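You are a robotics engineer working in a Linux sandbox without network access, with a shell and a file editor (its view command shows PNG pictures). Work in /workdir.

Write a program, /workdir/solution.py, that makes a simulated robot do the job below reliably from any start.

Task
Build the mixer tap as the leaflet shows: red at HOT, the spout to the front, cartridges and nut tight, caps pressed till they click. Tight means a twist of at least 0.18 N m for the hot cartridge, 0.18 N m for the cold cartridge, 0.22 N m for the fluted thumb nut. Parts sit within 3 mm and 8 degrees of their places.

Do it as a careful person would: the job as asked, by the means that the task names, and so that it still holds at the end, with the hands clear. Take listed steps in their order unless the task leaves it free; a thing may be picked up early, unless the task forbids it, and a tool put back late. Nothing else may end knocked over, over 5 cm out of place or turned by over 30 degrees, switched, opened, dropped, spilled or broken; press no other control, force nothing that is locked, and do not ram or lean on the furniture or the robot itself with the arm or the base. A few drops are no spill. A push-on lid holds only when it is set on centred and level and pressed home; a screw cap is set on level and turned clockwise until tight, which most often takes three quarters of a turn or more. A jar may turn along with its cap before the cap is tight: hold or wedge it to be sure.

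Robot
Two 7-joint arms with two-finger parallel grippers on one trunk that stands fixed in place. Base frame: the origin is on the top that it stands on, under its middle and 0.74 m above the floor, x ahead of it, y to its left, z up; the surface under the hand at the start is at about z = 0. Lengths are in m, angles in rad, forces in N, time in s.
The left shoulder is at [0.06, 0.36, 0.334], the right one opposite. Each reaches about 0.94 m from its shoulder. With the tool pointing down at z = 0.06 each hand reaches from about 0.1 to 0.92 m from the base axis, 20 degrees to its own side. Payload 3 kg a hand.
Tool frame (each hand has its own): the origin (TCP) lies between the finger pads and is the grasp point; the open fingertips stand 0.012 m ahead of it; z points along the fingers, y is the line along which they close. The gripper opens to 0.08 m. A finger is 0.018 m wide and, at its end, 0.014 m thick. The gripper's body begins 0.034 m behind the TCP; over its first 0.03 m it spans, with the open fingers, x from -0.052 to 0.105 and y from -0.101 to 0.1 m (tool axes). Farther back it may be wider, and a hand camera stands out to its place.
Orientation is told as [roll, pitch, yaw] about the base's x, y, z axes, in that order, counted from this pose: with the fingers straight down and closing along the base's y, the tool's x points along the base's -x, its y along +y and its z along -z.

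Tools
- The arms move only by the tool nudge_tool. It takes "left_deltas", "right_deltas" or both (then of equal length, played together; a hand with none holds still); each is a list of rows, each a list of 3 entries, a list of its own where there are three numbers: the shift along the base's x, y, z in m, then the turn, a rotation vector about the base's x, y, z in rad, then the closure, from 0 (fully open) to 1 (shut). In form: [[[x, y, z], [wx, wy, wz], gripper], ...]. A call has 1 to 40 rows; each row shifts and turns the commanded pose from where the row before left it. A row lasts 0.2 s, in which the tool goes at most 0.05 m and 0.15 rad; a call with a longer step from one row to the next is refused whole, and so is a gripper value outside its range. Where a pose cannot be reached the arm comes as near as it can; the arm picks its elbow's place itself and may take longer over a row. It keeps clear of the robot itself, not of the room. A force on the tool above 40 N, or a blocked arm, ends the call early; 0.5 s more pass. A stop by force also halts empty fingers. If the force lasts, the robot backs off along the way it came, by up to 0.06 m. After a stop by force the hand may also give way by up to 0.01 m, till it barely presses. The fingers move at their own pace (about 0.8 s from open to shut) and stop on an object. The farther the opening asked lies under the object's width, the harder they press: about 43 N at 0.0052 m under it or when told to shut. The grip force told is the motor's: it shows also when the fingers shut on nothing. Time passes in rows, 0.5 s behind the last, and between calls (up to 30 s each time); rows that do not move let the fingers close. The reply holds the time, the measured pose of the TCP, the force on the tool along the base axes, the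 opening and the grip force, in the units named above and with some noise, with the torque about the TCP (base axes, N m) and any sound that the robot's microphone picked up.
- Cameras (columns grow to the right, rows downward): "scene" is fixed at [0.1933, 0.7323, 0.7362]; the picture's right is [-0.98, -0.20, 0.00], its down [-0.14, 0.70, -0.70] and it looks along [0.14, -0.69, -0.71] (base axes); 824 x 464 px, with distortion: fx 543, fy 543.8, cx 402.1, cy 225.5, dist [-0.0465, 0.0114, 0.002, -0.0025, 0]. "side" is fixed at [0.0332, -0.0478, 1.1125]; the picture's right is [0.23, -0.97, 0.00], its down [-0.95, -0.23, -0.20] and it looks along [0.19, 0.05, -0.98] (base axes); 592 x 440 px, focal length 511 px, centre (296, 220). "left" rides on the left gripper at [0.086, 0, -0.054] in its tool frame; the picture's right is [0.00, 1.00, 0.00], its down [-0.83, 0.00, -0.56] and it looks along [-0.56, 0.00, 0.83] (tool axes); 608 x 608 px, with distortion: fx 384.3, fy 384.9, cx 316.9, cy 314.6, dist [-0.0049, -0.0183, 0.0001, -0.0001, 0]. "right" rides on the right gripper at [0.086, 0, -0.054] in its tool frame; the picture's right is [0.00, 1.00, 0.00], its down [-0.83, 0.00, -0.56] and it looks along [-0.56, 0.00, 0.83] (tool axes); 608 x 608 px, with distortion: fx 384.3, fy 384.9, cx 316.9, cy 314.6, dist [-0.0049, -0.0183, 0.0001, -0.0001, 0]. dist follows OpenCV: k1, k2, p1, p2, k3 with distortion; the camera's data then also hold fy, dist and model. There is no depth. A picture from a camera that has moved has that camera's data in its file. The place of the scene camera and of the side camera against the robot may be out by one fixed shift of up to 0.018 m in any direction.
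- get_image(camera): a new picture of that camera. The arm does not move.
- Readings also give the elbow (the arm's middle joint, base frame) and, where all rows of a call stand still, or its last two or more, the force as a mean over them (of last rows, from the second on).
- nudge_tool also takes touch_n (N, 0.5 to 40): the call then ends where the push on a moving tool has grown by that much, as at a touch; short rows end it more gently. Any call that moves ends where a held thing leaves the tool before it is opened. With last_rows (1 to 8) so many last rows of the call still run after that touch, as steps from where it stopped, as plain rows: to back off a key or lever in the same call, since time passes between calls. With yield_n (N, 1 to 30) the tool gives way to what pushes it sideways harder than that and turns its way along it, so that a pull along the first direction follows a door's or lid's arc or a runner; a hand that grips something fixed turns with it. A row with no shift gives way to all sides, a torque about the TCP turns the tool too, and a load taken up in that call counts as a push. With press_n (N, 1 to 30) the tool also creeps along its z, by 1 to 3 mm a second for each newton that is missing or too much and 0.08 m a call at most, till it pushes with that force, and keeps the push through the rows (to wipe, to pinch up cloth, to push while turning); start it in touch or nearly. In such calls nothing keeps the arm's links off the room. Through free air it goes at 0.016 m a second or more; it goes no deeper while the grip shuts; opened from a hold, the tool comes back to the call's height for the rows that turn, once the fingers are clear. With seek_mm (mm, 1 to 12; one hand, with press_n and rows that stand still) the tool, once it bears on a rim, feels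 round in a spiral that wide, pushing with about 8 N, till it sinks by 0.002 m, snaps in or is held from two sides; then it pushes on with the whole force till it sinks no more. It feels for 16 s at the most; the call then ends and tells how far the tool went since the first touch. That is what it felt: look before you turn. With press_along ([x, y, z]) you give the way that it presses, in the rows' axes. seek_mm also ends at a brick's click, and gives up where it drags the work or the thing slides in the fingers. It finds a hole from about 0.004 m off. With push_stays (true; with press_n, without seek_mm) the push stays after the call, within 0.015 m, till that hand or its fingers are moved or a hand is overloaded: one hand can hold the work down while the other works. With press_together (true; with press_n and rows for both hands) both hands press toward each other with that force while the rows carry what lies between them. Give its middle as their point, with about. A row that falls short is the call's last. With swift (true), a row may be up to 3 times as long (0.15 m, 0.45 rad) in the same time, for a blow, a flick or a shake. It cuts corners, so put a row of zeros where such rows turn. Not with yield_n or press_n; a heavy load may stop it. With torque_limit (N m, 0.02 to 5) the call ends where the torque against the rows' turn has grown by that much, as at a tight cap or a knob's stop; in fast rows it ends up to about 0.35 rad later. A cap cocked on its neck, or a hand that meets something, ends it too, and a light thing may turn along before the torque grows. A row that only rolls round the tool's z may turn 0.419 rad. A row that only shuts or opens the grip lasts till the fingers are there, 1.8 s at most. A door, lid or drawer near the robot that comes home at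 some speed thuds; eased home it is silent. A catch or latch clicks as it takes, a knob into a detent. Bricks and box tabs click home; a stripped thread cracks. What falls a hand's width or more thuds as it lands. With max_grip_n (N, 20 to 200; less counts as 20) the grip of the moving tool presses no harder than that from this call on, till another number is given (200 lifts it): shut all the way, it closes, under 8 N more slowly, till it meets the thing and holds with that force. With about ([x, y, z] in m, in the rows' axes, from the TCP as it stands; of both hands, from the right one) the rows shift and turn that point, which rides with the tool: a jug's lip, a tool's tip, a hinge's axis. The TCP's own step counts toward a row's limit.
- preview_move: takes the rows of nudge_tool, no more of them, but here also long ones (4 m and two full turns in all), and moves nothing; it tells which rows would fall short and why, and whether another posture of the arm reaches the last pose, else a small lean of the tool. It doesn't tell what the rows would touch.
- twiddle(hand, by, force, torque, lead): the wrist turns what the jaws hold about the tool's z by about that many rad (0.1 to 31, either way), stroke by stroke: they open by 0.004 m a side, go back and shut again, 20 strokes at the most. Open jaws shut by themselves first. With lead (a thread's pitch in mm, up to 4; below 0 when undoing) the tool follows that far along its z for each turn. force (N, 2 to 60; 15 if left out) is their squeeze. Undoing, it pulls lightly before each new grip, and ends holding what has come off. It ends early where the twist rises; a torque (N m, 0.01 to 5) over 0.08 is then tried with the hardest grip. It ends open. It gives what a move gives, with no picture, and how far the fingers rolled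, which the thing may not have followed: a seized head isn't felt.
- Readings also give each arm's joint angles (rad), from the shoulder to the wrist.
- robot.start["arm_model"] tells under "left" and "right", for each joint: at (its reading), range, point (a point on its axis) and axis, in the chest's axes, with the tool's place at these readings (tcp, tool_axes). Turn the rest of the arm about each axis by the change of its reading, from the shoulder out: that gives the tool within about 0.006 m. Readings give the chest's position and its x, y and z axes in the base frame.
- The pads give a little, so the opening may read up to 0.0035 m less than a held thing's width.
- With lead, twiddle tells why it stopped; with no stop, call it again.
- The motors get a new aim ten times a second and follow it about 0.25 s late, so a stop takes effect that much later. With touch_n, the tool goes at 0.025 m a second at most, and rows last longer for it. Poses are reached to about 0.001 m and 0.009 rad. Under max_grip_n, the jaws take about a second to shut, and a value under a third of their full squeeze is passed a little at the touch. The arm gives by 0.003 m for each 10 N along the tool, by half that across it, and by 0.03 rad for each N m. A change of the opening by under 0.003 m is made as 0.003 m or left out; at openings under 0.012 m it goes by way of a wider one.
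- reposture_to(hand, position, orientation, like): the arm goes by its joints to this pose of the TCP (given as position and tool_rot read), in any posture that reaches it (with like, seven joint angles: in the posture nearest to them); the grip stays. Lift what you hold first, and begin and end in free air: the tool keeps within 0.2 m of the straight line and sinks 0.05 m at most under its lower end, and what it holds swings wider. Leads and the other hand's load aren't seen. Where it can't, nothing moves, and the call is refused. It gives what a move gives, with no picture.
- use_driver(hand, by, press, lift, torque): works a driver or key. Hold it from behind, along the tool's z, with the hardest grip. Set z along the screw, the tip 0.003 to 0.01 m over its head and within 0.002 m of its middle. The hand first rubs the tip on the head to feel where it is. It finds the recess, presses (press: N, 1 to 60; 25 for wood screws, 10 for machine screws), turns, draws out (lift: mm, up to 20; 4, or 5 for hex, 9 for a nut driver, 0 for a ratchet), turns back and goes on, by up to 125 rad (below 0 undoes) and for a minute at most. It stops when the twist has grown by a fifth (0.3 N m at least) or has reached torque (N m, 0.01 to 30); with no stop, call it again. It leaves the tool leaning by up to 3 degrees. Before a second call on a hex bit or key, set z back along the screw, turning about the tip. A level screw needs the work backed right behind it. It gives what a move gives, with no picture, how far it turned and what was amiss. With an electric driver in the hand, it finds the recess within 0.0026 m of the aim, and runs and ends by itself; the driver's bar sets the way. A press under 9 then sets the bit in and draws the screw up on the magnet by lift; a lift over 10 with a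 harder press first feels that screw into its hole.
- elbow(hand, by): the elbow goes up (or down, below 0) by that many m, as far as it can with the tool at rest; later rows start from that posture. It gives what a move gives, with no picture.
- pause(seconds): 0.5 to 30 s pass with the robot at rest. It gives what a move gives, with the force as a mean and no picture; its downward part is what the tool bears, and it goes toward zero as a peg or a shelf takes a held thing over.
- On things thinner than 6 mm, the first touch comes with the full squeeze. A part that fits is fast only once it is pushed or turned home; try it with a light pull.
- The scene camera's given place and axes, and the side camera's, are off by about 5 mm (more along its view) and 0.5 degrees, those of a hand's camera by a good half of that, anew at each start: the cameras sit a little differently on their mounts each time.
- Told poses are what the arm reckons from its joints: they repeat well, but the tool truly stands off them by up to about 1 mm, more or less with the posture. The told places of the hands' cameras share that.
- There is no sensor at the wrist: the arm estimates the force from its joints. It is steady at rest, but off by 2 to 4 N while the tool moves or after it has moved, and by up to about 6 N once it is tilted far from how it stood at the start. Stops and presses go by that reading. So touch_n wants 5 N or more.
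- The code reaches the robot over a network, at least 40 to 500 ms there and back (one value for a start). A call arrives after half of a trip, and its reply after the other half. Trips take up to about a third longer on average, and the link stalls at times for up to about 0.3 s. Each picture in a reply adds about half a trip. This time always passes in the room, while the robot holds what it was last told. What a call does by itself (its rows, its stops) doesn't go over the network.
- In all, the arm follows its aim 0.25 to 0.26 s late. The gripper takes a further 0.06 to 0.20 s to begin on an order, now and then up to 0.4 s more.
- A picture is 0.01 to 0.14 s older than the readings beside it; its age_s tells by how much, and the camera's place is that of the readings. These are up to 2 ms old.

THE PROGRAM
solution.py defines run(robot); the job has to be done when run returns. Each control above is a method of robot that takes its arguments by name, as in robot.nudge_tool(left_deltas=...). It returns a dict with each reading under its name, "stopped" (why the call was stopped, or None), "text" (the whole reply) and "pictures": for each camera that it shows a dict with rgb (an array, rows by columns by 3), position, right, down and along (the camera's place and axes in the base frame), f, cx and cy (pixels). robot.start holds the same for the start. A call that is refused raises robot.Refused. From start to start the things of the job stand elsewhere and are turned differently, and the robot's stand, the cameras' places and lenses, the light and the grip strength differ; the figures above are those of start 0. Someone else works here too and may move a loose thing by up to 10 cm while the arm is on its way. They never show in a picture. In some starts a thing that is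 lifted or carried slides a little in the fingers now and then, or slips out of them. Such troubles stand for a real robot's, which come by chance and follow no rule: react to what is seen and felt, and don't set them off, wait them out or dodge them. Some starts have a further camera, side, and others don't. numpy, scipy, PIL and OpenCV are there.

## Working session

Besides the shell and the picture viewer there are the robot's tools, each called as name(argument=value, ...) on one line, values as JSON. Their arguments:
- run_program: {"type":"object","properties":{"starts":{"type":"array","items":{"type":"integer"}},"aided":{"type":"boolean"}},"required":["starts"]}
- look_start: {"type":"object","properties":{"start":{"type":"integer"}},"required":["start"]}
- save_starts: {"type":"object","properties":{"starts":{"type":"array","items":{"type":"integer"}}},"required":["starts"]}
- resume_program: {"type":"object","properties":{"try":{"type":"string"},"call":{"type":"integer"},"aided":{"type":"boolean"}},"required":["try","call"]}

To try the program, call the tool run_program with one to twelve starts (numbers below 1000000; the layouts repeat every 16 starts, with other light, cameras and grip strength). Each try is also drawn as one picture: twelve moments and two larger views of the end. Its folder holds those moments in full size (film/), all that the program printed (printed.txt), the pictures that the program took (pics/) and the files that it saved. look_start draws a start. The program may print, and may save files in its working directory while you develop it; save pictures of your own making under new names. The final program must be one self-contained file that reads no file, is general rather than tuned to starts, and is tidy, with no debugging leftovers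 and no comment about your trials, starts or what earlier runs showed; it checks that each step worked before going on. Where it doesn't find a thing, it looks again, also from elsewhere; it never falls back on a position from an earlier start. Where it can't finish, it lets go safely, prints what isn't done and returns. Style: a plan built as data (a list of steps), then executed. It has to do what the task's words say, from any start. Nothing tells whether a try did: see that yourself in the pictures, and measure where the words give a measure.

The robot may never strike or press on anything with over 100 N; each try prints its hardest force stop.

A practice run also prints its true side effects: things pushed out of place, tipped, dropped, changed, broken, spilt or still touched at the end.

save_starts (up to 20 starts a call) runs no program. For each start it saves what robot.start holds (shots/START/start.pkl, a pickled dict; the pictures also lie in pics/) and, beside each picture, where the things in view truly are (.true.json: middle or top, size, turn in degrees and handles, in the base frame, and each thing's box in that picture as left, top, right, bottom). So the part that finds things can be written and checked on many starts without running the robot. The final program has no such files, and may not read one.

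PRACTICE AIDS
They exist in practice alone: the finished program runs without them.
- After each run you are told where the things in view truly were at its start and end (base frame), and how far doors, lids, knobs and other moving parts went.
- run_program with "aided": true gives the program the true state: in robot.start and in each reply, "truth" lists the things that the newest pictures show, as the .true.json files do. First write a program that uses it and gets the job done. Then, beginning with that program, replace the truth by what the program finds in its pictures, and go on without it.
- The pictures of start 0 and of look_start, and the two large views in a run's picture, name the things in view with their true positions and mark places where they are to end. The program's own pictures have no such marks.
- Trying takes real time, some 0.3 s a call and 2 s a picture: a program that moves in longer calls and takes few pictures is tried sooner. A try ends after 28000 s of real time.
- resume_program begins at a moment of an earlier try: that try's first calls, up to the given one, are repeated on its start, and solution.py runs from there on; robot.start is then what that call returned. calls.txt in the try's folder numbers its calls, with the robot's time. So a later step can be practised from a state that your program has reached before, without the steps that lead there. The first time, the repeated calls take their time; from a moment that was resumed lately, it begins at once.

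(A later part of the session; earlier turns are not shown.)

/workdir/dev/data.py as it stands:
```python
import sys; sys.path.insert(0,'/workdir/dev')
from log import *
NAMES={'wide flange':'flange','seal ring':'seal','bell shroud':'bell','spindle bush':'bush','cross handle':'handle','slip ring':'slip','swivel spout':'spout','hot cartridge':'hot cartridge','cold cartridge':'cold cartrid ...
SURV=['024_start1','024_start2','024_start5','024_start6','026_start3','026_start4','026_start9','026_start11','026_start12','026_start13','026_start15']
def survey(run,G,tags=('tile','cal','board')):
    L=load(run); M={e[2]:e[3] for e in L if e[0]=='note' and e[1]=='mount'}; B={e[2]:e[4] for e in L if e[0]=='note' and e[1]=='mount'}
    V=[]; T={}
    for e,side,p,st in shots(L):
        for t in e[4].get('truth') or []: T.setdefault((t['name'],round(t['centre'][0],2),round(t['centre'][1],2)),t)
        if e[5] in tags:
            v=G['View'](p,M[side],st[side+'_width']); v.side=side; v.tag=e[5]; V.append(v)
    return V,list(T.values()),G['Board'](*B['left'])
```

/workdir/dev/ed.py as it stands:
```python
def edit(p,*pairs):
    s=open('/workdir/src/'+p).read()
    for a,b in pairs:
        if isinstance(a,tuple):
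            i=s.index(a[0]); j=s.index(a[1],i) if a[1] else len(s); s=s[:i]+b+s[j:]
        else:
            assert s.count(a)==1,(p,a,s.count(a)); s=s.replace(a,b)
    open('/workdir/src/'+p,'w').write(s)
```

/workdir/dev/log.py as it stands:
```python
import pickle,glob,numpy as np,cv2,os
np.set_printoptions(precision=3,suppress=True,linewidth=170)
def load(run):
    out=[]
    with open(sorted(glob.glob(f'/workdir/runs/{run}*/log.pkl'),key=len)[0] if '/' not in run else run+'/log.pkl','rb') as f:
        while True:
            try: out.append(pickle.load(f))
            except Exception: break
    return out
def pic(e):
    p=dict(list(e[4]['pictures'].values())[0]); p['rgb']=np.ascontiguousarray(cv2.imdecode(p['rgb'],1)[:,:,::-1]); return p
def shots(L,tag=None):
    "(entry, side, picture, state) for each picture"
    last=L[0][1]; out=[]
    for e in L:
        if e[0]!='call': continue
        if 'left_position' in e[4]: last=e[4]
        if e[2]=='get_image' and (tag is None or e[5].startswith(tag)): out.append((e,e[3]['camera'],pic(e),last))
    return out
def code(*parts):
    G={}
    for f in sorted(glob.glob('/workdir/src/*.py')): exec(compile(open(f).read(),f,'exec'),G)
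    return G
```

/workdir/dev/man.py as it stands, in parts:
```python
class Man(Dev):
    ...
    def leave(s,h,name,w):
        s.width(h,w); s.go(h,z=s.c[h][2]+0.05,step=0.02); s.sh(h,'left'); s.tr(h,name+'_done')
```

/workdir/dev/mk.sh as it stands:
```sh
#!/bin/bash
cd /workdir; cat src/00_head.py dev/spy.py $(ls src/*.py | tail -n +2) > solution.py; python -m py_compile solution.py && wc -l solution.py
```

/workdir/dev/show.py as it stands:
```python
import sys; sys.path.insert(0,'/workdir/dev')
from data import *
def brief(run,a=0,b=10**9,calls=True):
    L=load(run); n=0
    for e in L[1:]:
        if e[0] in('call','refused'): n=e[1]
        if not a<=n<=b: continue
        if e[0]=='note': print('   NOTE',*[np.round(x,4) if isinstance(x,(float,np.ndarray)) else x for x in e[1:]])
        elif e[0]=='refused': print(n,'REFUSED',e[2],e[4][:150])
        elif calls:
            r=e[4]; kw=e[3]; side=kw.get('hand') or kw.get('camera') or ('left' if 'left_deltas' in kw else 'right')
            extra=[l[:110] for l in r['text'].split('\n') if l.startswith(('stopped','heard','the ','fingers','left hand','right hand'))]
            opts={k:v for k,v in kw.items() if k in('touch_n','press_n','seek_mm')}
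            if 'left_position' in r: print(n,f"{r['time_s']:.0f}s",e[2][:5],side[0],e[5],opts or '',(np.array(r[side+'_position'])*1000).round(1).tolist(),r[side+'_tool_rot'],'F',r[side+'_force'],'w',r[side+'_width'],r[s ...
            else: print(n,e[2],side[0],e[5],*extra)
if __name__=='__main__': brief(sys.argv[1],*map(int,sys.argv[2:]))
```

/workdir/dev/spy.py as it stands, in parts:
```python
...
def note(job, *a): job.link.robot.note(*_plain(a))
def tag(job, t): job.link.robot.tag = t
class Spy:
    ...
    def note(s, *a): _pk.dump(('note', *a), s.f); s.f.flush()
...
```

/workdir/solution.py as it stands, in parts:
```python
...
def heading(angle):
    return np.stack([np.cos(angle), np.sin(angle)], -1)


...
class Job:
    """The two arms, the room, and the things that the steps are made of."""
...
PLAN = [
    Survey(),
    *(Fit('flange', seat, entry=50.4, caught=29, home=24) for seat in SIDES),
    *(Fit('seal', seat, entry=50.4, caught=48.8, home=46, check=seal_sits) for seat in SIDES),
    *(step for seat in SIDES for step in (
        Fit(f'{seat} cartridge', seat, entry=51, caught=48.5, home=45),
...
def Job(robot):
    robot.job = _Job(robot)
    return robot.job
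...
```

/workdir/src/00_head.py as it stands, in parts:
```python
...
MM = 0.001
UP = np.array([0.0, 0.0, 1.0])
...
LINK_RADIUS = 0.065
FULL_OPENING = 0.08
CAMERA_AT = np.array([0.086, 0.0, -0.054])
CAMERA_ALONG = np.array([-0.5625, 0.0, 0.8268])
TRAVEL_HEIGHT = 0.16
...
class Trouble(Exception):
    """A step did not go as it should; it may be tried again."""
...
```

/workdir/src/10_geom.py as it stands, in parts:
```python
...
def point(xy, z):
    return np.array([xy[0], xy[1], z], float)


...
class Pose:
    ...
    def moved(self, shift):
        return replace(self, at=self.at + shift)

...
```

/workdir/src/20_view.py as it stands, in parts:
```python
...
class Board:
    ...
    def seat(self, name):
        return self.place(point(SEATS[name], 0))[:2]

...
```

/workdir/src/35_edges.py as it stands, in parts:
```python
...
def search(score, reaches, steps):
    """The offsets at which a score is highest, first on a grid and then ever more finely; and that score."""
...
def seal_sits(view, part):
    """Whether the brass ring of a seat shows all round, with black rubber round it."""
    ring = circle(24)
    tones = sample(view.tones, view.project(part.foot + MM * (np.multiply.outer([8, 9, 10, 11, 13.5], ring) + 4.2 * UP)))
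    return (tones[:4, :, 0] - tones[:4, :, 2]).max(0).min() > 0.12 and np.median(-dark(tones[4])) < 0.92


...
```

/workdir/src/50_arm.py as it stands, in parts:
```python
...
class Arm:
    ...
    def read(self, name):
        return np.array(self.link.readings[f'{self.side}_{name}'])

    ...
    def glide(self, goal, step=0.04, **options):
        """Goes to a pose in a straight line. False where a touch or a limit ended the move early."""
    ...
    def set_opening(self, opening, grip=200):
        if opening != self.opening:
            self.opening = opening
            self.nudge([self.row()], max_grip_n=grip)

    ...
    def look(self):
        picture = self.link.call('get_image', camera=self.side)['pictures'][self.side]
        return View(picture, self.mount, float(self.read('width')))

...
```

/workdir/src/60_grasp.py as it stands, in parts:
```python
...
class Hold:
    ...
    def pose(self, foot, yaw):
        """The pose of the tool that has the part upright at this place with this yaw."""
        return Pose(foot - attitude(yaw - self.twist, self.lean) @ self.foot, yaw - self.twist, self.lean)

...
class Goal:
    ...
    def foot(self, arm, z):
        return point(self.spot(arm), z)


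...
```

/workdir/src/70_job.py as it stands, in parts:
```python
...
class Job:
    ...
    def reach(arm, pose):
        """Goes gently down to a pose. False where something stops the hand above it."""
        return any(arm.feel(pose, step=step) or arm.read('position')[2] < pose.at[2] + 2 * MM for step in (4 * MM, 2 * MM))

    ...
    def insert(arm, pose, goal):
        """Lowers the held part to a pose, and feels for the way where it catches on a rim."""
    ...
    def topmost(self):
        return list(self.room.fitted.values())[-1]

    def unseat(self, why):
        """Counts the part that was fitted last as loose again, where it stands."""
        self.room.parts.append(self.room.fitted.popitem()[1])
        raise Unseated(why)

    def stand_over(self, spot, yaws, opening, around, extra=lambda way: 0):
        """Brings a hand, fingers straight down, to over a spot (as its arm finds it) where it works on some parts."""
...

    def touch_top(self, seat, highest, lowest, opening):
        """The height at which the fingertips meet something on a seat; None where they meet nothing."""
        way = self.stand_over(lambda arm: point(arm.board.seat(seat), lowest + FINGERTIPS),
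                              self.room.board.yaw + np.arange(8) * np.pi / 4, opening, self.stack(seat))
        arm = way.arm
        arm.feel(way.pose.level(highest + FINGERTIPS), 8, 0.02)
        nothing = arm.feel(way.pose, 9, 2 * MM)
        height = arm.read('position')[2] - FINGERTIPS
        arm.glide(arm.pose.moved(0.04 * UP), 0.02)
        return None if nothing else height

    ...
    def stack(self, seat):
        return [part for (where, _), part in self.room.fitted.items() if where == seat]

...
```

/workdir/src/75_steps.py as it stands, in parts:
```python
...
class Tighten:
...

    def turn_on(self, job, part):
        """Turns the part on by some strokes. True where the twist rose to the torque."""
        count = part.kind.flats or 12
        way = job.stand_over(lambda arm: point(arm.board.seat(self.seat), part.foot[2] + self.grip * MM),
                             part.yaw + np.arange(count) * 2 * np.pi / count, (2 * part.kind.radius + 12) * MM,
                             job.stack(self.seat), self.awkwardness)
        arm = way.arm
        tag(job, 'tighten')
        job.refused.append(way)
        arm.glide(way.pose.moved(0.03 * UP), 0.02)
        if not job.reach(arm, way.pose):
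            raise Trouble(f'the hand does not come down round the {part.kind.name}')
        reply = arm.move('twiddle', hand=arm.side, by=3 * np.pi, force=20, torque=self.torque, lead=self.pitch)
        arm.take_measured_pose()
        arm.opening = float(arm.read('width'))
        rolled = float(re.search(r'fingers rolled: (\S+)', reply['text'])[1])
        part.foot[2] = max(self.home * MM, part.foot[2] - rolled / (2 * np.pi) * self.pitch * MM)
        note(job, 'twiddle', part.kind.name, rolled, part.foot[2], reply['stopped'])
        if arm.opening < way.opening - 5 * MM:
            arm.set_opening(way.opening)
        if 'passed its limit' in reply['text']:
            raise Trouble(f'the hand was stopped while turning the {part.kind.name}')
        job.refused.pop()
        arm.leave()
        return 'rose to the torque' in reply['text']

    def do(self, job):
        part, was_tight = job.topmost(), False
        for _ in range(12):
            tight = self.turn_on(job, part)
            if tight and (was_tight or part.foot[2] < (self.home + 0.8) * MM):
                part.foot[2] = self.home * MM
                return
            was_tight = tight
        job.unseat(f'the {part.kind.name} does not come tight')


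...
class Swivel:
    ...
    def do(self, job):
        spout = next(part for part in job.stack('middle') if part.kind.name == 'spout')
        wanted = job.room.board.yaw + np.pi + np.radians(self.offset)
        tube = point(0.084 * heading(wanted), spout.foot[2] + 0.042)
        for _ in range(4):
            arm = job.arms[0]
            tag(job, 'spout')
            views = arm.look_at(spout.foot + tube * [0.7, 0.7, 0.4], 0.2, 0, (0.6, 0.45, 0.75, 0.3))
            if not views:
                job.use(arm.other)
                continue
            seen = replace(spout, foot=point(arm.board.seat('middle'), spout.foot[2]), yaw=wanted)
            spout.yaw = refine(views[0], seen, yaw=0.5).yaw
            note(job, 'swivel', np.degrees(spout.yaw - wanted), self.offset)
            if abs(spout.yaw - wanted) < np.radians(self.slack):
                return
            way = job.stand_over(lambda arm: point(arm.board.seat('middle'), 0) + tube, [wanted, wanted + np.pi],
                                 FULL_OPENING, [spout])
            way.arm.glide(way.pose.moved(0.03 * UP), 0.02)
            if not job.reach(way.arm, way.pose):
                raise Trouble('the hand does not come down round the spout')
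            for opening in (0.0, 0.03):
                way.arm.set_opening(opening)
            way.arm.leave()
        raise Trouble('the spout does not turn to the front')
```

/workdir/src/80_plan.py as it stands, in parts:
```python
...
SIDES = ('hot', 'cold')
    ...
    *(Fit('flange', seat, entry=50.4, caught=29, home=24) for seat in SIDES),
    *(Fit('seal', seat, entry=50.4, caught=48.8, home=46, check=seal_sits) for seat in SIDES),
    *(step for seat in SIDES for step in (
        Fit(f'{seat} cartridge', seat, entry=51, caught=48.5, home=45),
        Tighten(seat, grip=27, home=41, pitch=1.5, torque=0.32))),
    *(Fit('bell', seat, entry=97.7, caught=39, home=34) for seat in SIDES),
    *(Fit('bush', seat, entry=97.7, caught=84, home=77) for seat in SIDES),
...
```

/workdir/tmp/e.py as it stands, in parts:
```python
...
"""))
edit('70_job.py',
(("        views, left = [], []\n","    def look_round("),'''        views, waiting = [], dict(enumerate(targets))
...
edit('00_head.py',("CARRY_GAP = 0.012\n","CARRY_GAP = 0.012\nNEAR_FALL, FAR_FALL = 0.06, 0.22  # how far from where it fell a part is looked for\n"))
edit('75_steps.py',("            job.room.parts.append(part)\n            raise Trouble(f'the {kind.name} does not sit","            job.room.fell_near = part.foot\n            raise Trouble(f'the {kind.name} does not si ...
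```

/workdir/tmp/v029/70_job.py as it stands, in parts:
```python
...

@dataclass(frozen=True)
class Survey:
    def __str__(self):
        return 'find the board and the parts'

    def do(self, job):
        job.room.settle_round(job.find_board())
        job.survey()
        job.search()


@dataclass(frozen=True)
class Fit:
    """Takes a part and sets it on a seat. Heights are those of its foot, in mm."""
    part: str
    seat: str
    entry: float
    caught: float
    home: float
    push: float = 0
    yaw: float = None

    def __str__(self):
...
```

```bash
cd /workdir; python - <<'E'
import sys; sys.path.insert(0,'dev')
from ed import edit
edit('00_head.py',("FULL_OPENING = 0.08\n","FULL_OPENING = 0.08\nFINGERTIPS = 0.012  # how far they stand ahead of the grasp point\n"))
edit('70_job.py',("""    def touch_top(self""","""    def pinch(self, spot, yaw, opening, around, grip=200):
        \"\"\"Shuts the jaws at a spot and opens them again, which centres what is between them. The hand stays over it.\"\"\"
        way = self.stand_over(spot, [yaw, yaw + np.pi], opening, around)
        arm = way.arm
        arm.glide(way.pose.moved(0.03 * UP), 0.02)
        if not self.reach(arm, way.pose):
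            raise Trouble(f'the hand does not come down round the {around[-1].kind.name}')
        arm.set_opening(0.0, grip)
        note(self, 'pinch', arm.read('width'))
        arm.set_opening(float(arm.read('width')) + 0.015)
        arm.glide(way.pose.moved(0.045 * UP), 0.02)
        return arm

    def touch_top(self"""))
edit('75_steps.py',
("""@dataclass(frozen=True)
class Tighten:""","""@dataclass(frozen=True)
class Centre:
    \"\"\"Pinches a seal together with its seat from two sides, so that it cannot stay caught on the seat's rim.\"\"\"
    seat: str
    tips: float     # the height of the fingertips

    def __str__(self):
        return f'centre the seal on the {self.seat} seat'

    def do(self, job):
        for yaw in job.room.board.yaw + np.radians([45, 135]):
            arm = job.pinch(lambda arm: point(arm.board.seat(self.seat), self.tips * MM + FINGERTIPS), yaw, 46 * MM,
                            job.stack(self.seat), job.topmost().kind.grip)
            tag(job, 'centred')
            sits = seal_sits(arm.look(), job.topmost())
            arm.leave()
        if not sits:
            job.unseat('the seal does not sit as it should')


@dataclass(frozen=True)
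class Tighten:"""),
("""    def turn_on(self, job, part):
        \"\"\"Turns the part on by some strokes. True where the twist rose to the torque.\"\"\"""",
"""    def screw(self, job, part, by):
        \"\"\"Turns the part on by an angle, or off by one below 0. True where the twist rose to the torque.\"\"\""""),
("by=3 * np.pi, force=20, torque=self.torque, lead=self.pitch)","by=by, force=20, torque=self.torque * (1 if by > 0 else 2),\n                         lead=float(np.copysign(self.pitch, by)))"),
("""        rolled = float(re.search(r'fingers rolled: (\\S+)', reply['text'])[1])
""","""        rolled = np.copysign(float(re.search(r'fingers rolled: (\\S+)', reply['text'])[1]), by)
"""),
(("""        part, was_tight = job.topmost(), False""","""        job.unseat(f'the {part.kind.name} does not come tight')"""),
"""        part, jammed = job.topmost(), False
        top = (self.home + part.kind.height) * MM
        for _ in range(20):
            if self.screw(job, part, 3 * np.pi):
                height = job.touch_top(self.seat, top + 0.014, top - 3 * MM, 0.0)
                job.arms[0].leave()
                note(job, 'gauge', part.kind.name, height and height - top)
                if height is None:
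                    break
                part.foot[2] = max(height, top) - part.kind.height * MM
                if height < top + 1.5 * MM:
                    return
                if jammed:
                    self.screw(job, part, -9 * np.pi)
                    break
                jammed = True
"""),
(("""            way = job.stand_over(lambda arm: point(arm.board.seat('middle'), 0) + tube""","""        raise Trouble('the spout does not turn to the front')"""),
"""            job.pinch(lambda arm: point(arm.board.seat('middle'), 0) + tube, wanted, FULL_OPENING, [spout]).leave()
"""))
edit('80_plan.py',("""    *(Fit('seal', seat, entry=50.4, caught=48.8, home=46, check=seal_sits) for seat in SIDES),
""","""    *(step for seat in SIDES for step in (
        Fit('seal', seat, entry=50.4, caught=48.8, home=46, check=seal_sits),
        Centre(seat, tips=42))),
"""))
E
grep -n "def seal_sits" -A22 src/35_edges.py; cat dev/mk.sh; cat dev/notes.py dev/trouble.py; python - <<'E'
import sys; sys.path.insert(0,'/workdir/dev')
from log import *
L=load('036_start4')
print([e for e in L if e[0]=='call' and e[2]=='twiddle'][1][4]['text'])
E
```

```text
54:def seal_sits(view, part):
55-    """Whether the brass ring of a seat shows all round, with black rubber round it."""
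56-    ring = circle(24)
57-    tones = sample(view.tones, view.project(part.foot + MM * (np.multiply.outer([8, 9, 10, 11, 13.5], ring) + 4.2 * UP)))
58-    return (tones[:4, :, 0] - tones[:4, :, 2]).max(0).min() > 0.12 and np.median(-dark(tones[4])) < 0.92
59-
60-
61-def face_shows(view, part):
62-    """How well the upper face of a part stands out where it is taken to be, from -1 to 1."""
63-    kind, ring = part.kind, circle(24)
64-    on, off = np.moveaxis(part.foot + MM * (np.multiply.outer(kind.bands, ring) + kind.face * UP), 1, 0)
65-    seen = view.sees(on) & view.sees(off)
66-    scores = contrast(kind, *(kind.tint(sample(view.tones, view.project(points))) for points in (on, off)))
67-    return float(np.min(np.sum(scores * seen, 1) / (seen.sum(1) + 1)))
68-
69-
#!/bin/bash
cd /workdir; cat src/00_head.py dev/spy.py $(ls src/*.py | tail -n +2) > solution.py; python -m py_compile solution.py && wc -l solution.py
import sys; sys.path.insert(0,'/workdir/dev')
from log import *
from data import NAMES
def notes(run,a=0,b=10**9):
    L=load(run); n=0; T=[]; r=lambda v:(np.array(v)*1e3).round().astype(int).tolist()
    def truth(name,at):
        c=[t for t in T if NAMES.get(t['name'],'').split()[-1:]==name.split()[-1:]]
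        if not c: return ''
        t=min(c,key=lambda t:np.linalg.norm(np.subtract(t['centre'],at)[:2])); return f"| true {r(t['centre'])} t{t['tilt']}"
    for e in L[1:]:
        if e[0] in('call','refused'): n=e[1]
        if e[0]=='call' and e[4].get('truth'): T=e[4]['truth']
        if not a<=n<=b: continue
        if e[0]=='call' and e[4].get('stopped') and 'passed its limit' in e[4]['stopped']: print(n,'FORCE',e[5],e[4]['stopped'][50:90])
        if e[0]!='note': continue
        k=e[1]
        if k=='sift': print(n,f'sift {e[2]} {e[3]:.2f}>{e[4]:.2f} {r(e[5])} t{e[6]:.0f}',truth(e[2],e[5]))
        elif k=='plan': print(n,f"plan {e[2]} {e[3]} {r(e[4]['at'])} yaw {e[4]['yaw']:.1f} lean {e[4]['lean']}",'ASIDE' if e[7] else '')
        elif k=='pre' and (e[8]<0.6 or np.linalg.norm(e[3]-e[5])>0.003): print(n,f'pre {e[2]} {r(e[3])} {r(e[5])} face {e[8]:.2f}',truth(e[2],e[5]))
        elif k=='in' : print(n,f'in {e[2]} {e[3]*1e3:.1f}/{e[4]*1e3:.1f}')
        elif k=='trouble': print(n,'TROUBLE',e[3])
        elif k in('drop','felt','high','aside'): print(n,*e[1:])
if __name__=='__main__': notes(sys.argv[1],*map(int,sys.argv[2:]))
import sys; sys.path.insert(0,'/workdir/dev')
from log import *
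for run in sys.argv[1:]:
    L=load(run); n=0; print(run)
    for e in L[1:]:
        if e[0] in('call','refused'): n=e[1]
        if e[0]=='note' and e[1]=='trouble': print('  ',n,*e[2:])
        if e[0]=='call' and e[4].get('stopped') and 'passed its limit' in e[4]['stopped']: print('  ',n,'FORCE',e[2],e[5],e[4]['stopped'][:90])
time_s: 476.7
left_position: [0.4274, 0.4585, 0.6539]
left_tool_rot: [-0.002, 0.002, 0.263]
left_force: [0.8, 1.2, 0.2]
left_mean force: [0.82, 1.21, 0.29]
left_ft_torque: [-0.19, 0.12, -0.05]
left_width: 0.0389
left_grip_force: 0.1
left_joint angles: [-0.29, -0.387, 0.019, 1.627, 0.009, 1.906, -0.005]
left_elbow: [0.0189, 0.3461, 0.6579]
right_position: [0.3702, 0.0481, 0.0677]
right_tool_rot: [0.003, 0.0, -0.352]
right_force: [-0.3, 0.0, -0.7]
right_mean force: [-0.25, -0.06, -0.61]
right_ft_torque: [0.03, 0.0, 0.01]
right_width: 0.0387
right_grip_force: 0.0
right_joint angles: [1.175, 0.403, -0.227, 2.342, 0.222, 0.412, 1.115]
right_elbow: [0.1531, -0.1852, 0.5929]
chest position: [-0.0, -0.0002, 0.3342]
chest axes: [[1.0, 0.0, 0.0], [0.0, 1.0, 0.0], [0.0, 0.0, 1.0]]
fingers rolled: 9.425
strokes: 4
```

```bash
cd /workdir; python - <<'E'
import sys; sys.path.insert(0,'dev')
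from ed import edit
edit('75_steps.py',(("""            arm = job.pinch(lambda arm: point(arm.board.seat(self.seat), self.tips""","""        if not sits:"""),
"""            job.arms[0].leave()
            job.pinch(lambda arm: point(arm.board.seat(self.seat), self.tips * MM + FINGERTIPS), yaw, 46 * MM,
                      job.stack(self.seat), job.topmost().kind.grip)
        tag(job, 'centred')
        sits = seal_sits(job.arms[0].look(), job.topmost())
        job.arms[0].leave()
"""))
E
sed -i "s/elif k in('drop','felt','high','aside')/elif k in('drop','felt','high','aside','gauge','pinch')/" dev/notes.py
bash dev/mk.sh; cat >> solution.py <<'E'


_deliver = Job.deliver
_rng = np.random.default_rng()
def deliver(self, arm, goal):
    if arm.hold.kind.name == 'seal' and goal.entry > 0.04:
        off, spot = 0.0027 * heading(_rng.uniform(0, 6.28)), goal.spot
        part = _deliver(self, arm, replace(goal, spot=lambda a: spot(a) + off, home=0.0514, caught=0.056))
        part.foot = goal.foot(arm, goal.home)
        return part
    return _deliver(self, arm, goal)
Job.deliver = deliver
del PLAN[11:]
del PLAN[1:3]
E
```

```text
2393 solution.py
```

run_program(starts=[0,1,3,6,9,13], aided=true)

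```text
start 0: the program ran to its end; ended at 307 s after 136 calls; force stops 0; side effects: none; picture: runs/037_start0/film.png
truly, at the start (base frame, m): wide flange middle [0.416, 0.374, 0.005], turned -162.0 degrees; seal ring middle [0.239, 0.346, 0.027], turned -62.0 degrees; bell shroud middle [0.419, 0.202, 0.022], turned -146.0 degrees; spindle bush middle [0.091, 0.0, 0.006], turned 59.0 degrees; cross handle middle [0.122, 0.138, 0.007], turned 32.0 degrees; slip ring middle [0.289, 0.251, 0.027], turned -62.0 degrees; wide flange middle [0.325, -0.433, 0.005], turned 21.0 degrees; seal ring middle [0.17, -0.241, 0.027], turned -76.0 degrees; bell shroud middle [0.27, -0.125, 0.022], turned -177.0 degrees; spindle bush middle [0.291, -0.217, 0.006], turned -59.0 degrees; cross handle middle [0.456, 0.099, 0.007], turned -169.0 degrees; slip ring middle [0.196, -0.346, 0.027], turned -76.0 degrees; swivel spout middle [0.258, 0.068, 0.023], turned -168.0 degrees; hot cartridge middle [0.264, 0.299, 0.034], turned -62.0 degrees; index cap middle [0.46, 0.308, 0.006], turned -88.0 degrees; cold cartridge middle [0.183, -0.293, 0.034], turned -76.0 degrees
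truly, at the end (base frame, m): wide flange middle [0.416, 0.374, 0.005], turned -162.0 degrees; seal ring middle [0.559, 0.411, 0.003], turned 98.0 degrees; bell shroud middle [0.419, 0.202, 0.022], turned -146.0 degrees; spindle bush middle [0.091, 0.0, 0.006], turned 59.0 degrees; cross handle middle [0.122, 0.138, 0.007], turned 32.0 degrees; slip ring middle [0.289, 0.251, 0.027], turned -62.0 degrees; wide flange middle [0.325, -0.433, 0.005], turned 21.0 degrees; seal ring middle [0.37, 0.045, 0.051], turned -40.0 degrees; bell shroud middle [0.27, -0.125, 0.022], turned -177.0 degrees; spindle bush middle [0.291, -0.217, 0.006], turned -59.0 degrees; cross handle middle [0.456, 0.099, 0.007], turned -169.0 degrees; slip ring middle [0.196, -0.346, 0.027], turned -76.0 degrees; swivel spout middle [0.258, 0.068, 0.023], turned -168.0 degrees; hot cartridge middle [0.264, 0.299, 0.034], turned -62.0 degrees; index cap middle [0.46, 0.308, 0.006], turned -88.0 degrees; cold cartridge middle [0.183, -0.293, 0.034], turned -76.0 degrees
While trying to set the seal on the hot seat: the seal does not sit as it should.
While trying to centre the seal on the hot seat: no hand reaches the place.
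While trying to centre the seal on the hot seat: no hand reaches the place.
While trying to centre the seal on the hot seat: no hand reaches the place.
While trying to centre the seal on the hot seat: no hand reaches the place.
While trying to centre the seal on the hot seat: no hand reaches the place.
While trying to centre the seal on the hot seat: no hand reaches the place.
While trying to centre the seal on the hot seat: no hand reaches the place.
While trying to centre the seal on the hot seat: no hand reaches the place.
Not done from centre the seal on the hot seat
real 259 cpu 53

start 1: the program ran to its end; ended at 549 s after 253 calls; force stops 8, the hardest at 63 N; side effects: none; picture: runs/037_start1/film.png
truly, at the start (base frame, m): wide flange middle [0.416, 0.026, 0.005], turned -61.0 degrees; seal ring middle [0.185, 0.449, 0.027], turned -78.0 degrees; bell shroud middle [0.293, 0.319, 0.022], turned 133.0 degrees; spindle bush middle [0.386, 0.534, 0.006], turned -176.0 degrees; cross handle middle [0.475, 0.321, 0.007], turned -102.0 degrees; slip ring middle [0.206, 0.343, 0.027], turned -78.0 degrees; wide flange middle [0.207, 0.019, 0.005], turned 70.0 degrees; seal ring middle [0.124, -0.1, 0.027], turned -109.0 degrees; bell shroud middle [0.442, -0.232, 0.022], turned -176.0 degrees; spindle bush middle [0.495, -0.135, 0.006], turned 115.0 degrees; cross handle middle [0.294, -0.14, 0.007], turned -155.0 degrees; slip ring middle [0.089, -0.203, 0.027], turned -109.0 degrees; swivel spout middle [0.148, 0.17, 0.023], turned -173.0 degrees; hot cartridge middle [0.196, 0.396, 0.034], turned -78.0 degrees; index cap middle [0.283, 0.41, 0.006], turned -97.0 degrees; cold cartridge middle [0.106, -0.152, 0.034], turned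 -109.0 degrees
truly, at the end (base frame, m): wide flange middle [0.416, 0.026, 0.005], turned -61.0 degrees; seal ring middle [0.32, -0.008, 0.049], turned 141.0 degrees; bell shroud middle [0.293, 0.319, 0.022], turned 133.0 degrees; spindle bush middle [0.386, 0.534, 0.006], turned -176.0 degrees; cross handle middle [0.475, 0.321, 0.007], turned -102.0 degrees; slip ring middle [0.206, 0.343, 0.027], turned -78.0 degrees; wide flange middle [0.207, 0.019, 0.005], turned 70.0 degrees; seal ring middle [0.32, 0.148, 0.049], turned -81.0 degrees; bell shroud middle [0.442, -0.232, 0.022], turned -176.0 degrees; spindle bush middle [0.495, -0.135, 0.006], turned 115.0 degrees; cross handle middle [0.294, -0.14, 0.007], turned -155.0 degrees; slip ring middle [0.089, -0.203, 0.027], turned -109.0 degrees; swivel spout middle [0.148, 0.17, 0.023], turned -173.0 degrees; hot cartridge middle [0.32, 0.148, 0.069], turned -117.0 degrees; index cap middle [0.283, 0.41, 0.006], turned -97.0 degrees; cold cartridge middle [0.106, -0.152, 0.034], turned -109.0 degrees
While trying to tighten the part on the hot seat: the hot cartridge does not come tight.
While trying to set the hot cartridge on the hot seat: the right arm was stopped on its way.
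While trying to set the hot cartridge on the hot seat: the hot cartridge slipped out of the right hand.
While trying to set the hot cartridge on the hot seat: the left arm was stopped on its way.
While trying to set the hot cartridge on the hot seat: the hot cartridge slipped out of the left hand.
While trying to set the hot cartridge on the hot seat: the hot cartridge slipped out of the left hand.
While trying to set the hot cartridge on the hot seat: the left arm was stopped on its way.
While trying to set the hot cartridge on the hot seat: the left arm was stopped on its way.
While trying to set the hot cartridge on the hot seat: the left arm was stopped on its way.
Not done from set the hot cartridge on the hot seat
real 448 cpu 76

start 3: the program ran to its end; ended at 1028 s after 433 calls; force stops 2, the hardest at 46 N; side effects: none; picture: runs/037_start3/film.png
truly, at the start (base frame, m): wide flange middle [0.185, 0.187, 0.005], turned 76.0 degrees; seal ring middle [0.313, 0.402, 0.027], turned -110.0 degrees; bell shroud middle [0.388, 0.514, 0.022], turned -179.0 degrees; spindle bush middle [0.476, 0.382, 0.006], turned -124.0 degrees; cross handle middle [0.071, 0.174, 0.007], turned -68.0 degrees; slip ring middle [0.276, 0.301, 0.027], turned -110.0 degrees; wide flange middle [0.496, -0.331, 0.005], turned -117.0 degrees; seal ring middle [0.144, -0.079, 0.027], turned -106.0 degrees; bell shroud middle [0.487, -0.15, 0.022], turned -134.0 degrees; spindle bush middle [0.17, 0.012, 0.006], turned 124.0 degrees; cross handle middle [0.241, -0.387, 0.007], turned 109.0 degrees; slip ring middle [0.114, -0.183, 0.027], turned -106.0 degrees; swivel spout middle [0.273, 0.155, 0.023], turned -10.0 degrees; hot cartridge middle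 [0.294, 0.352, 0.034], turned -110.0 degrees; index cap middle [0.537, 0.289, 0.006], turned -66.0 degrees; cold cartridge middle [0.129, -0.131, 0.034], turned -106.0 degrees
truly, at the end (base frame, m): wide flange middle [0.185, 0.187, 0.005], turned 76.0 degrees; seal ring middle [0.37, -0.008, 0.049], turned 146.0 degrees; bell shroud middle [0.388, 0.514, 0.022], turned -179.0 degrees; spindle bush middle [0.476, 0.382, 0.006], turned -124.0 degrees; cross handle middle [0.071, 0.174, 0.007], turned -68.0 degrees; slip ring middle [0.276, 0.301, 0.027], turned -110.0 degrees; wide flange middle [0.496, -0.331, 0.005], turned -117.0 degrees; seal ring middle [0.37, 0.147, 0.049], turned -159.0 degrees; bell shroud middle [0.487, -0.15, 0.022], turned -134.0 degrees; spindle bush middle [0.17, 0.012, 0.006], turned 124.0 degrees; cross handle middle [0.241, -0.387, 0.007], turned 109.0 degrees; slip ring middle [0.114, -0.183, 0.027], turned -106.0 degrees; swivel spout middle [0.273, 0.155, 0.023], turned -10.0 degrees; hot cartridge middle [0.37, 0.148, 0.069], turned 20.0 degrees; index cap middle [0.537, 0.289, 0.006], turned -66.0 degrees; cold cartridge middle [0.37, -0.008, 0.069], turned -118.0 degrees
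While trying to set the seal on the hot seat: the seal does not sit as it should.
While trying to set the seal on the hot seat: the seal does not sit as it should.
While trying to set the seal on the cold seat: the seal does not sit as it should.
While trying to set the seal on the cold seat: the right arm was stopped on its way.
While trying to set the seal on the cold seat: the right arm was stopped on its way.
While trying to set the hot cartridge on the hot seat: the hot cartridge did not go onto its place.
The tap is built.
real 770 cpu 120

start 6: the program ran to its end; ended at 705 s after 305 calls; force stops 7, the hardest at 50 N; side effects: none; picture: runs/037_start6/film.png
truly, at the start (base frame, m): wide flange middle [0.089, -0.06, 0.005], turned 22.0 degrees; seal ring middle [0.262, 0.041, 0.027], turned -58.0 degrees; bell shroud middle [0.35, 0.212, 0.022], turned 37.0 degrees; spindle bush middle [0.396, 0.033, 0.006], turned 159.0 degrees; cross handle middle [0.154, 0.128, 0.007], turned -114.0 degrees; slip ring middle [0.319, -0.051, 0.027], turned -58.0 degrees; wide flange middle [0.509, -0.31, 0.005], turned 3.0 degrees; seal ring middle [0.145, -0.471, 0.027], turned -60.0 degrees; bell shroud middle [0.538, -0.496, 0.022], turned -91.0 degrees; spindle bush middle [0.295, -0.251, 0.006], turned 46.0 degrees; cross handle middle [0.494, -0.103, 0.007], turned -5.0 degrees; slip ring middle [0.199, -0.565, 0.027], turned -60.0 degrees; swivel spout middle [0.212, -0.244, 0.023], turned -23.0 degrees; hot cartridge middle [0.29, -0.005, 0.034], turned -58.0 degrees; index cap middle [0.275, 0.11, 0.006], turned 27.0 degrees; cold cartridge middle [0.172, -0.518, 0.034], turned -60.0 degrees
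truly, at the end (base frame, m): wide flange middle [0.089, -0.06, 0.005], turned 22.0 degrees; seal ring middle [0.37, -0.152, 0.049], turned -75.0 degrees; bell shroud middle [0.35, 0.212, 0.022], turned 37.0 degrees; spindle bush middle [0.396, 0.033, 0.006], turned 159.0 degrees; cross handle middle [0.154, 0.128, 0.007], turned -114.0 degrees; slip ring middle [0.319, -0.051, 0.027], turned -58.0 degrees; wide flange middle [0.509, -0.31, 0.005], turned 3.0 degrees; seal ring middle [0.37, -0.308, 0.049], turned -80.0 degrees; bell shroud middle [0.538, -0.496, 0.022], turned -91.0 degrees; spindle bush middle [0.295, -0.251, 0.006], turned 46.0 degrees; cross handle middle [0.494, -0.103, 0.007], turned -5.0 degrees; slip ring middle [0.199, -0.565, 0.027], turned -60.0 degrees; swivel spout middle [0.212, -0.244, 0.023], turned -23.0 degrees; hot cartridge middle [0.37, -0.152, 0.069], turned -56.0 degrees; index cap middle [0.275, 0.11, 0.006], turned 27.0 degrees; cold cartridge middle [0.37, -0.308, 0.069], turned -136.0 degrees
While trying to set the seal on the hot seat: the seal does not sit as it should.
While trying to tighten the part on the cold seat: the cold cartridge does not come tight.
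While trying to set the cold cartridge on the cold seat: the cold cartridge slipped out of the left hand.
While trying to set the cold cartridge on the cold seat: the right arm was stopped on its way.
While trying to set the cold cartridge on the cold seat: the right arm was stopped on its way.
While trying to set the cold cartridge on the cold seat: the right arm was stopped on its way.
While trying to set the cold cartridge on the cold seat: the right arm was stopped on its way.
While trying to set the cold cartridge on the cold seat: the right arm was stopped on its way.
While trying to set the cold cartridge on the cold seat: the right arm was stopped on its way.
While trying to set the cold cartridge on the cold seat: the right arm was stopped on its way.
Not done from set the cold cartridge on the cold seat
real 531 cpu 66

start 9: the program ran to its end; ended at 734 s after 284 calls; force stops 0; side effects: none; picture: runs/037_start9/film.png
truly, at the start (base frame, m): wide flange middle [0.38, 0.299, 0.005], turned 111.0 degrees; seal ring middle [0.252, 0.405, 0.027], turned -70.0 degrees; bell shroud middle [0.493, 0.202, 0.022], turned 119.0 degrees; spindle bush middle [0.478, 0.461, 0.006], turned -91.0 degrees; cross handle middle [0.053, 0.215, 0.007], turned -93.0 degrees; slip ring middle [0.289, 0.304, 0.027], turned -70.0 degrees; wide flange middle [0.158, 0.122, 0.005], turned -34.0 degrees; seal ring middle [0.277, -0.206, 0.027], turned -123.0 degrees; bell shroud middle [0.515, -0.243, 0.022], turned 115.0 degrees; spindle bush middle [0.469, -0.18, 0.006], turned 151.0 degrees; cross handle middle [0.489, -0.032, 0.007], turned -111.0 degrees; slip ring middle [0.218, -0.297, 0.027], turned -123.0 degrees; swivel spout middle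 [0.257, 0.152, 0.023], turned -7.0 degrees; hot cartridge middle [0.271, 0.355, 0.034], turned -70.0 degrees; index cap middle [0.445, 0.304, 0.006], turned -52.0 degrees; cold cartridge middle [0.248, -0.251, 0.034], turned -123.0 degrees
truly, at the end (base frame, m): wide flange middle [0.38, 0.299, 0.005], turned 111.0 degrees; seal ring middle [0.37, 0.148, 0.049], turned -145.0 degrees; bell shroud middle [0.493, 0.202, 0.022], turned 119.0 degrees; spindle bush middle [0.478, 0.461, 0.006], turned -91.0 degrees; cross handle middle [0.053, 0.215, 0.007], turned -93.0 degrees; slip ring middle [0.289, 0.304, 0.027], turned -70.0 degrees; wide flange middle [0.158, 0.122, 0.005], turned -34.0 degrees; seal ring middle [0.37, -0.008, 0.049], turned -154.0 degrees; bell shroud middle [0.515, -0.243, 0.022], turned 115.0 degrees; spindle bush middle [0.469, -0.18, 0.006], turned 151.0 degrees; cross handle middle [0.489, -0.032, 0.007], turned -111.0 degrees; slip ring middle [0.218, -0.297, 0.027], turned -123.0 degrees; swivel spout middle [0.257, 0.152, 0.023], turned -7.0 degrees; hot cartridge middle [0.37, 0.148, 0.069], turned 2.0 degrees; index cap middle [0.445, 0.304, 0.006], turned -52.0 degrees; cold cartridge middle [0.37, -0.008, 0.069], turned -97.0 degrees
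While trying to set the seal on the hot seat: the seal does not sit as it should.
While trying to set the seal on the cold seat: the seal does not sit as it should.
The tap is built.
real 524 cpu 60

start 13: the program ran to its end; ended at 1430 s after 578 calls; force stops 8, the hardest at 60 N; side effects: none; picture: runs/037_start13/film.png
truly, at the start (base frame, m): wide flange middle [0.52, -0.066, 0.005], turned -106.0 degrees; seal ring middle [0.091, 0.139, 0.027], turned -61.0 degrees; bell shroud middle [0.114, -0.074, 0.022], turned 33.0 degrees; spindle bush middle [0.417, 0.056, 0.006], turned -101.0 degrees; cross handle middle [0.358, 0.128, 0.007], turned -23.0 degrees; slip ring middle [0.143, 0.044, 0.027], turned -61.0 degrees; wide flange middle [0.378, -0.597, 0.005], turned -1.0 degrees; seal ring middle [0.247, -0.35, 0.027], turned -121.0 degrees; bell shroud middle [0.112, -0.159, 0.022], turned 53.0 degrees; spindle bush middle [0.461, -0.126, 0.006], turned 143.0 degrees; cross handle middle [0.526, -0.167, 0.007], turned 168.0 degrees; slip ring middle [0.193, -0.443, 0.027], turned -121.0 degrees; swivel spout middle [0.235, -0.042, 0.023], turned 5.0 degrees; hot cartridge middle [0.117, 0.092, 0.034], turned -61.0 degrees; index cap middle [0.365, 0.059, 0.006], turned -93.0 degrees; cold cartridge middle [0.22, -0.396, 0.034], turned -121.0 degrees
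truly, at the end (base frame, m): wide flange middle [0.52, -0.066, 0.005], turned -106.0 degrees; seal ring middle [0.37, -0.208, 0.049], turned -151.0 degrees; bell shroud middle [0.114, -0.074, 0.022], turned 33.0 degrees; spindle bush middle [0.417, 0.056, 0.006], turned -101.0 degrees; cross handle middle [0.358, 0.128, 0.007], turned -23.0 degrees; slip ring middle [0.143, 0.044, 0.027], turned -61.0 degrees; wide flange middle [0.378, -0.597, 0.005], turned -1.0 degrees; seal ring middle [0.37, -0.052, 0.049], turned -100.0 degrees; bell shroud middle [0.112, -0.159, 0.022], turned 53.0 degrees; spindle bush middle [0.461, -0.126, 0.006], turned 143.0 degrees; cross handle middle [0.526, -0.167, 0.007], turned 168.0 degrees; slip ring middle [0.192, -0.443, 0.027], turned -121.0 degrees; swivel spout middle [0.235, -0.042, 0.023], turned 5.0 degrees; hot cartridge middle [0.37, -0.052, 0.069], turned -16.0 degrees; index cap middle [0.365, 0.059, 0.006], turned -93.0 degrees; cold cartridge middle [0.37, -0.208, 0.069], turned -98.0 degrees
While trying to set the seal on the hot seat: the seal does not sit as it should.
While trying to set the seal on the hot seat: the seal does not sit as it should.
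While trying to set the seal on the hot seat: the seal does not sit as it should.
While trying to set the seal on the hot seat: the seal does not sit as it should.
While trying to set the seal on the hot seat: the seal does not sit as it should.
While trying to set the seal on the hot seat: the seal does not sit as it should.
While trying to set the seal on the cold seat: the seal does not sit as it should.
While trying to tighten the part on the cold seat: the cold cartridge does not come tight.
While trying to tighten the part on the cold seat: the cold cartridge does not come tight.
While trying to set the cold cartridge on the cold seat: the left arm was stopped on its way.
While trying to set the cold cartridge on the cold seat: the cold cartridge slipped out of the left hand.
While trying to set the cold cartridge on the cold seat: the right arm was stopped on its way.
While trying to set the cold cartridge on the cold seat: the right arm was stopped on its way.
While trying to set the cold cartridge on the cold seat: the right arm was stopped on its way.
While trying to set the cold cartridge on the cold seat: the right arm was stopped on its way.
While trying to set the cold cartridge on the cold seat: the right arm was stopped on its way.
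While trying to set the cold cartridge on the cold seat: the right arm was stopped on its way.
Not done from set the cold cartridge on the cold seat
real 1046 cpu 174
```

```bash
cd /workdir; for s in 0 1 3 6 9 13; do echo == $s; python dev/notes.py 037_start$s | grep "gauge\|pinch\|felt" | cut -c1-60 | tr '\n' ';'; echo; done; python dev/show.py 037_start1 0 9999 | grep -B8 -A8 "NOTE gauge" | cut -c1-230 | head -50
```

```text
== 0

== 1
67 pinch 0.0291;77 pinch 0.0291;106 pinch 0.0291;116 pinch 0.0291;162 gauge hot cartridge None;
== 3
98 felt seal 0.045500000000000006;163 pinch 0.0292;173 pinch 0.0292;230 felt seal None;309 pinch 0.0289;319 pinch 0.0289;392 gauge hot cartridge 0.0005000000000000004;432 gauge cold cartridge 0.0002999999999999947;
== 6
91 felt seal 0.046000000000000006;100 pinch 0.0294;110 pinch 0.0294;157 pinch 0.029;167 pinch 0.029;212 gauge hot cartridge 0.00020000000000000573;255 gauge cold cartridge None;
== 9
98 felt seal 0.0458;107 pinch 0.0291;117 pinch 0.0291;175 felt seal 0.0458;184 pinch 0.0291;194 pinch 0.0291;239 gauge hot cartridge 0.00010000000000000286;283 gauge cold cartridge 0.0003999999999999976;
== 13
99 felt seal 0.046400000000000004;139 felt seal 0.04620000000000001;179 felt seal 0.0463;219 felt seal 0.046400000000000004;259 felt seal 0.0463;299 felt seal 0.04620000000000001;308 pinch 0.0292;318 pinch 0.0292;377 felt seal 0.04610000000000001;386 pinch 0.029;396 pinch 0.029;442 gauge hot cartridge 0.00010000000000000286;484 gauge cold cartridge None;528 gauge cold cartridge None;
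155 335s nudge r tighten  [318.8, 147.7, 160.4] [-0.005, 0.002, 1.042] F [0.1, -0.5, -0.4] w 0.0 21.5
156 336s repos r tighten  [319.0, 148.1, 160.3] [0.002, -0.002, 0.783] F [-0.8, -1.1, -0.8] w 0.0 21.0
157 preview_move r tighten
158 338s nudge r tighten {'touch_n': 8} [319.0, 147.4, 122.9] [0.002, 0.0, 0.785] F [-0.8, -1.1, 0.5] w 0.0 21.5
159 341s nudge r tighten {'touch_n': 9} [319.5, 147.7, 109.4] [0.002, -0.002, 0.785] F [-1.7, -3.8, 6.7] w 0.0 21.4
160 342s nudge r tighten  [319.1, 147.9, 147.1] [0.002, -0.002, 0.785] F [-0.2, -0.2, -0.6] w 0.0 20.8
161 343s nudge r tighten  [319.0, 147.7, 159.9] [0.002, -0.002, 0.785] F [0.7, -0.5, -0.5] w 0.0 21.0
162 344s nudge r tighten  [319.0, 147.6, 159.6] [0.002, -0.002, 0.785] F [0.4, -0.2, -0.6] w 0.0 21.5
   NOTE gauge hot cartridge None
   NOTE trouble tighten the part on the hot seat the hot cartridge does not come tight
   NOTE step set the hot cartridge on the hot seat
   NOTE plan hot cartridge right {'at': array([0.319, 0.148, 0.067]), 'yaw': np.float64(0.0), 'lean': 0} 0.049 0.0178 False
163 346s nudge r tighten  [319.0, 147.6, 159.6] [0.002, -0.002, 0.785] F [0.7, -0.3, -0.2] w 0.0486 0.0
164 348s repos r tighten  [319.0, 148.1, 159.5] [0.002, -0.003, -0.002] F [0.2, -0.1, -0.4] w 0.0486 0.1
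165 preview_move r tighten
166 350s nudge r tighten {'touch_n': 8} [319.0, 147.6, 122.1] [0.002, -0.003, 0.0] F [-0.4, 0.4, -0.9] w 0.0486 0.1
167 get_image r pre hot cartridge
```

```bash
cd /workdir; python dev/notes.py 037_start0 | head -20; python dev/notes.py 037_start3 | head -50
```

```text
48 plan seal right [238, 346, 39] yaw -0.3 lean 0.5 
59 in seal 50.7/51.4
64 TROUBLE the seal does not sit as it should
77 sift seal 0.80>0.80 [368, 49, 50] t11 | true [367, 50, 51] t10
84 sift seal 0.62>0.51 [427, -76, 12] t66 | true [367, 50, 51] t10
91 sift seal 0.80>0.81 [368, 49, 50] t10 | true [367, 50, 51] t10
91 plan seal left [368, 49, 59] yaw 5.5 lean 0.0 ASIDE
102 in seal 1.4/1.9
118 sift seal 1.06>0.88 [562, 411, 3] t0 | true [559, 411, 3] t0
118 plan seal right [173, -240, 39] yaw 0.8 lean 0.8 
130 in seal 50.2/51.4
135 TROUBLE no hand reaches the place
135 TROUBLE no hand reaches the place
135 TROUBLE no hand reaches the place
135 TROUBLE no hand reaches the place
135 TROUBLE no hand reaches the place
135 TROUBLE no hand reaches the place
135 TROUBLE no hand reaches the place
135 TROUBLE no hand reaches the place
45 plan seal left [313, 401, 39] yaw 0.4 lean 0.35 
57 in seal 51.8/51.4
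62 TROUBLE the seal does not sit as it should
74 sift seal 0.73>0.80 [366, 149, 50] t22 | true [365, 149, 50] t17
80 sift seal 0.64>0.74 [280, 304, 36] t49 | true [365, 149, 50] t17
86 sift seal 0.59>0.41 [425, 186, 16] t61 | true [365, 149, 50] t17
92 sift seal 0.73>0.80 [365, 149, 50] t17 | true [365, 149, 50] t17
98 felt seal 0.045500000000000006
101 TROUBLE the seal does not sit as it should
113 sift seal 0.90>0.88 [339, 168, 24] t32 | true [339, 168, 24] t147
113 plan seal right [330, 171, 32] yaw 6.0 lean -0.2 ASIDE
125 in seal 3.0/3.6
141 sift seal 1.16>0.83 [412, -234, 3] t0 | true [410, -234, 3] t180
141 plan seal right [146, -80, 38] yaw -4.2 lean 0.2 
152 in seal 51.7/51.4
163 pinch 0.0292
173 pinch 0.0292
178 plan seal right [412, -234, 14] yaw -1.3 lean 0 
189 in seal 50.9/51.4
194 TROUBLE the seal does not sit as it should
206 sift seal 0.82>0.77 [370, -9, 49] t0 | true [370, -9, 50] t172
212 sift seal 0.63>0.65 [146, -79, 18] t20 | true [370, -9, 50] t172
218 sift seal 0.59>0.54 [318, -177, 9] t9 | true [370, -9, 50] t172
224 sift seal 0.81>0.76 [370, -9, 48] t0 | true [370, -9, 50] t172
230 felt seal None
256 sift seal 0.59>0.86 [370, -8, 49] t0 | true [370, -8, 49] t180
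256 plan seal right [370, -8, 52] yaw 1.0 lean 0.0 ASIDE
265 FORCE carry seal ol passed its limit at 46 N (the reading
265 TROUBLE the right arm was stopped on its way
267 FORCE carry seal ol passed its limit at 40 N (the reading
267 TROUBLE the right arm was stopped on its way
270 in seal 10.6/9.2
286 sift seal 1.14>0.92 [413, -233, 3] t0 | true [412, -232, 3] t180
287 plan seal right [413, -233, 14] yaw -0.1 lean 0 
298 in seal 51.1/51.4
309 pinch 0.0289
319 pinch 0.0289
324 plan hot cartridge right [296, 350, 35] yaw -0.9 lean 0.5 
338 in hot cartridge 49.3/45.0
339 TROUBLE the hot cartridge did not go onto its place
343 in hot cartridge 4.0/0.0
351 plan hot cartridge right [498, -26, 26] yaw -3.1 lean 0 
363 in hot cartridge 47.1/45.0
392 gauge hot cartridge 0.0005000000000000004
392 plan cold cartridge right [129, -133, 35] yaw 0.3 lean 0.65 
397 pre cold cartridge [129, -133, 6] [128, -131, 6] face 0.58 | true [129, -131, 34] t0
403 in cold cartridge 45.8/45.0
432 gauge cold cartridge 0.0002999999999999947
```

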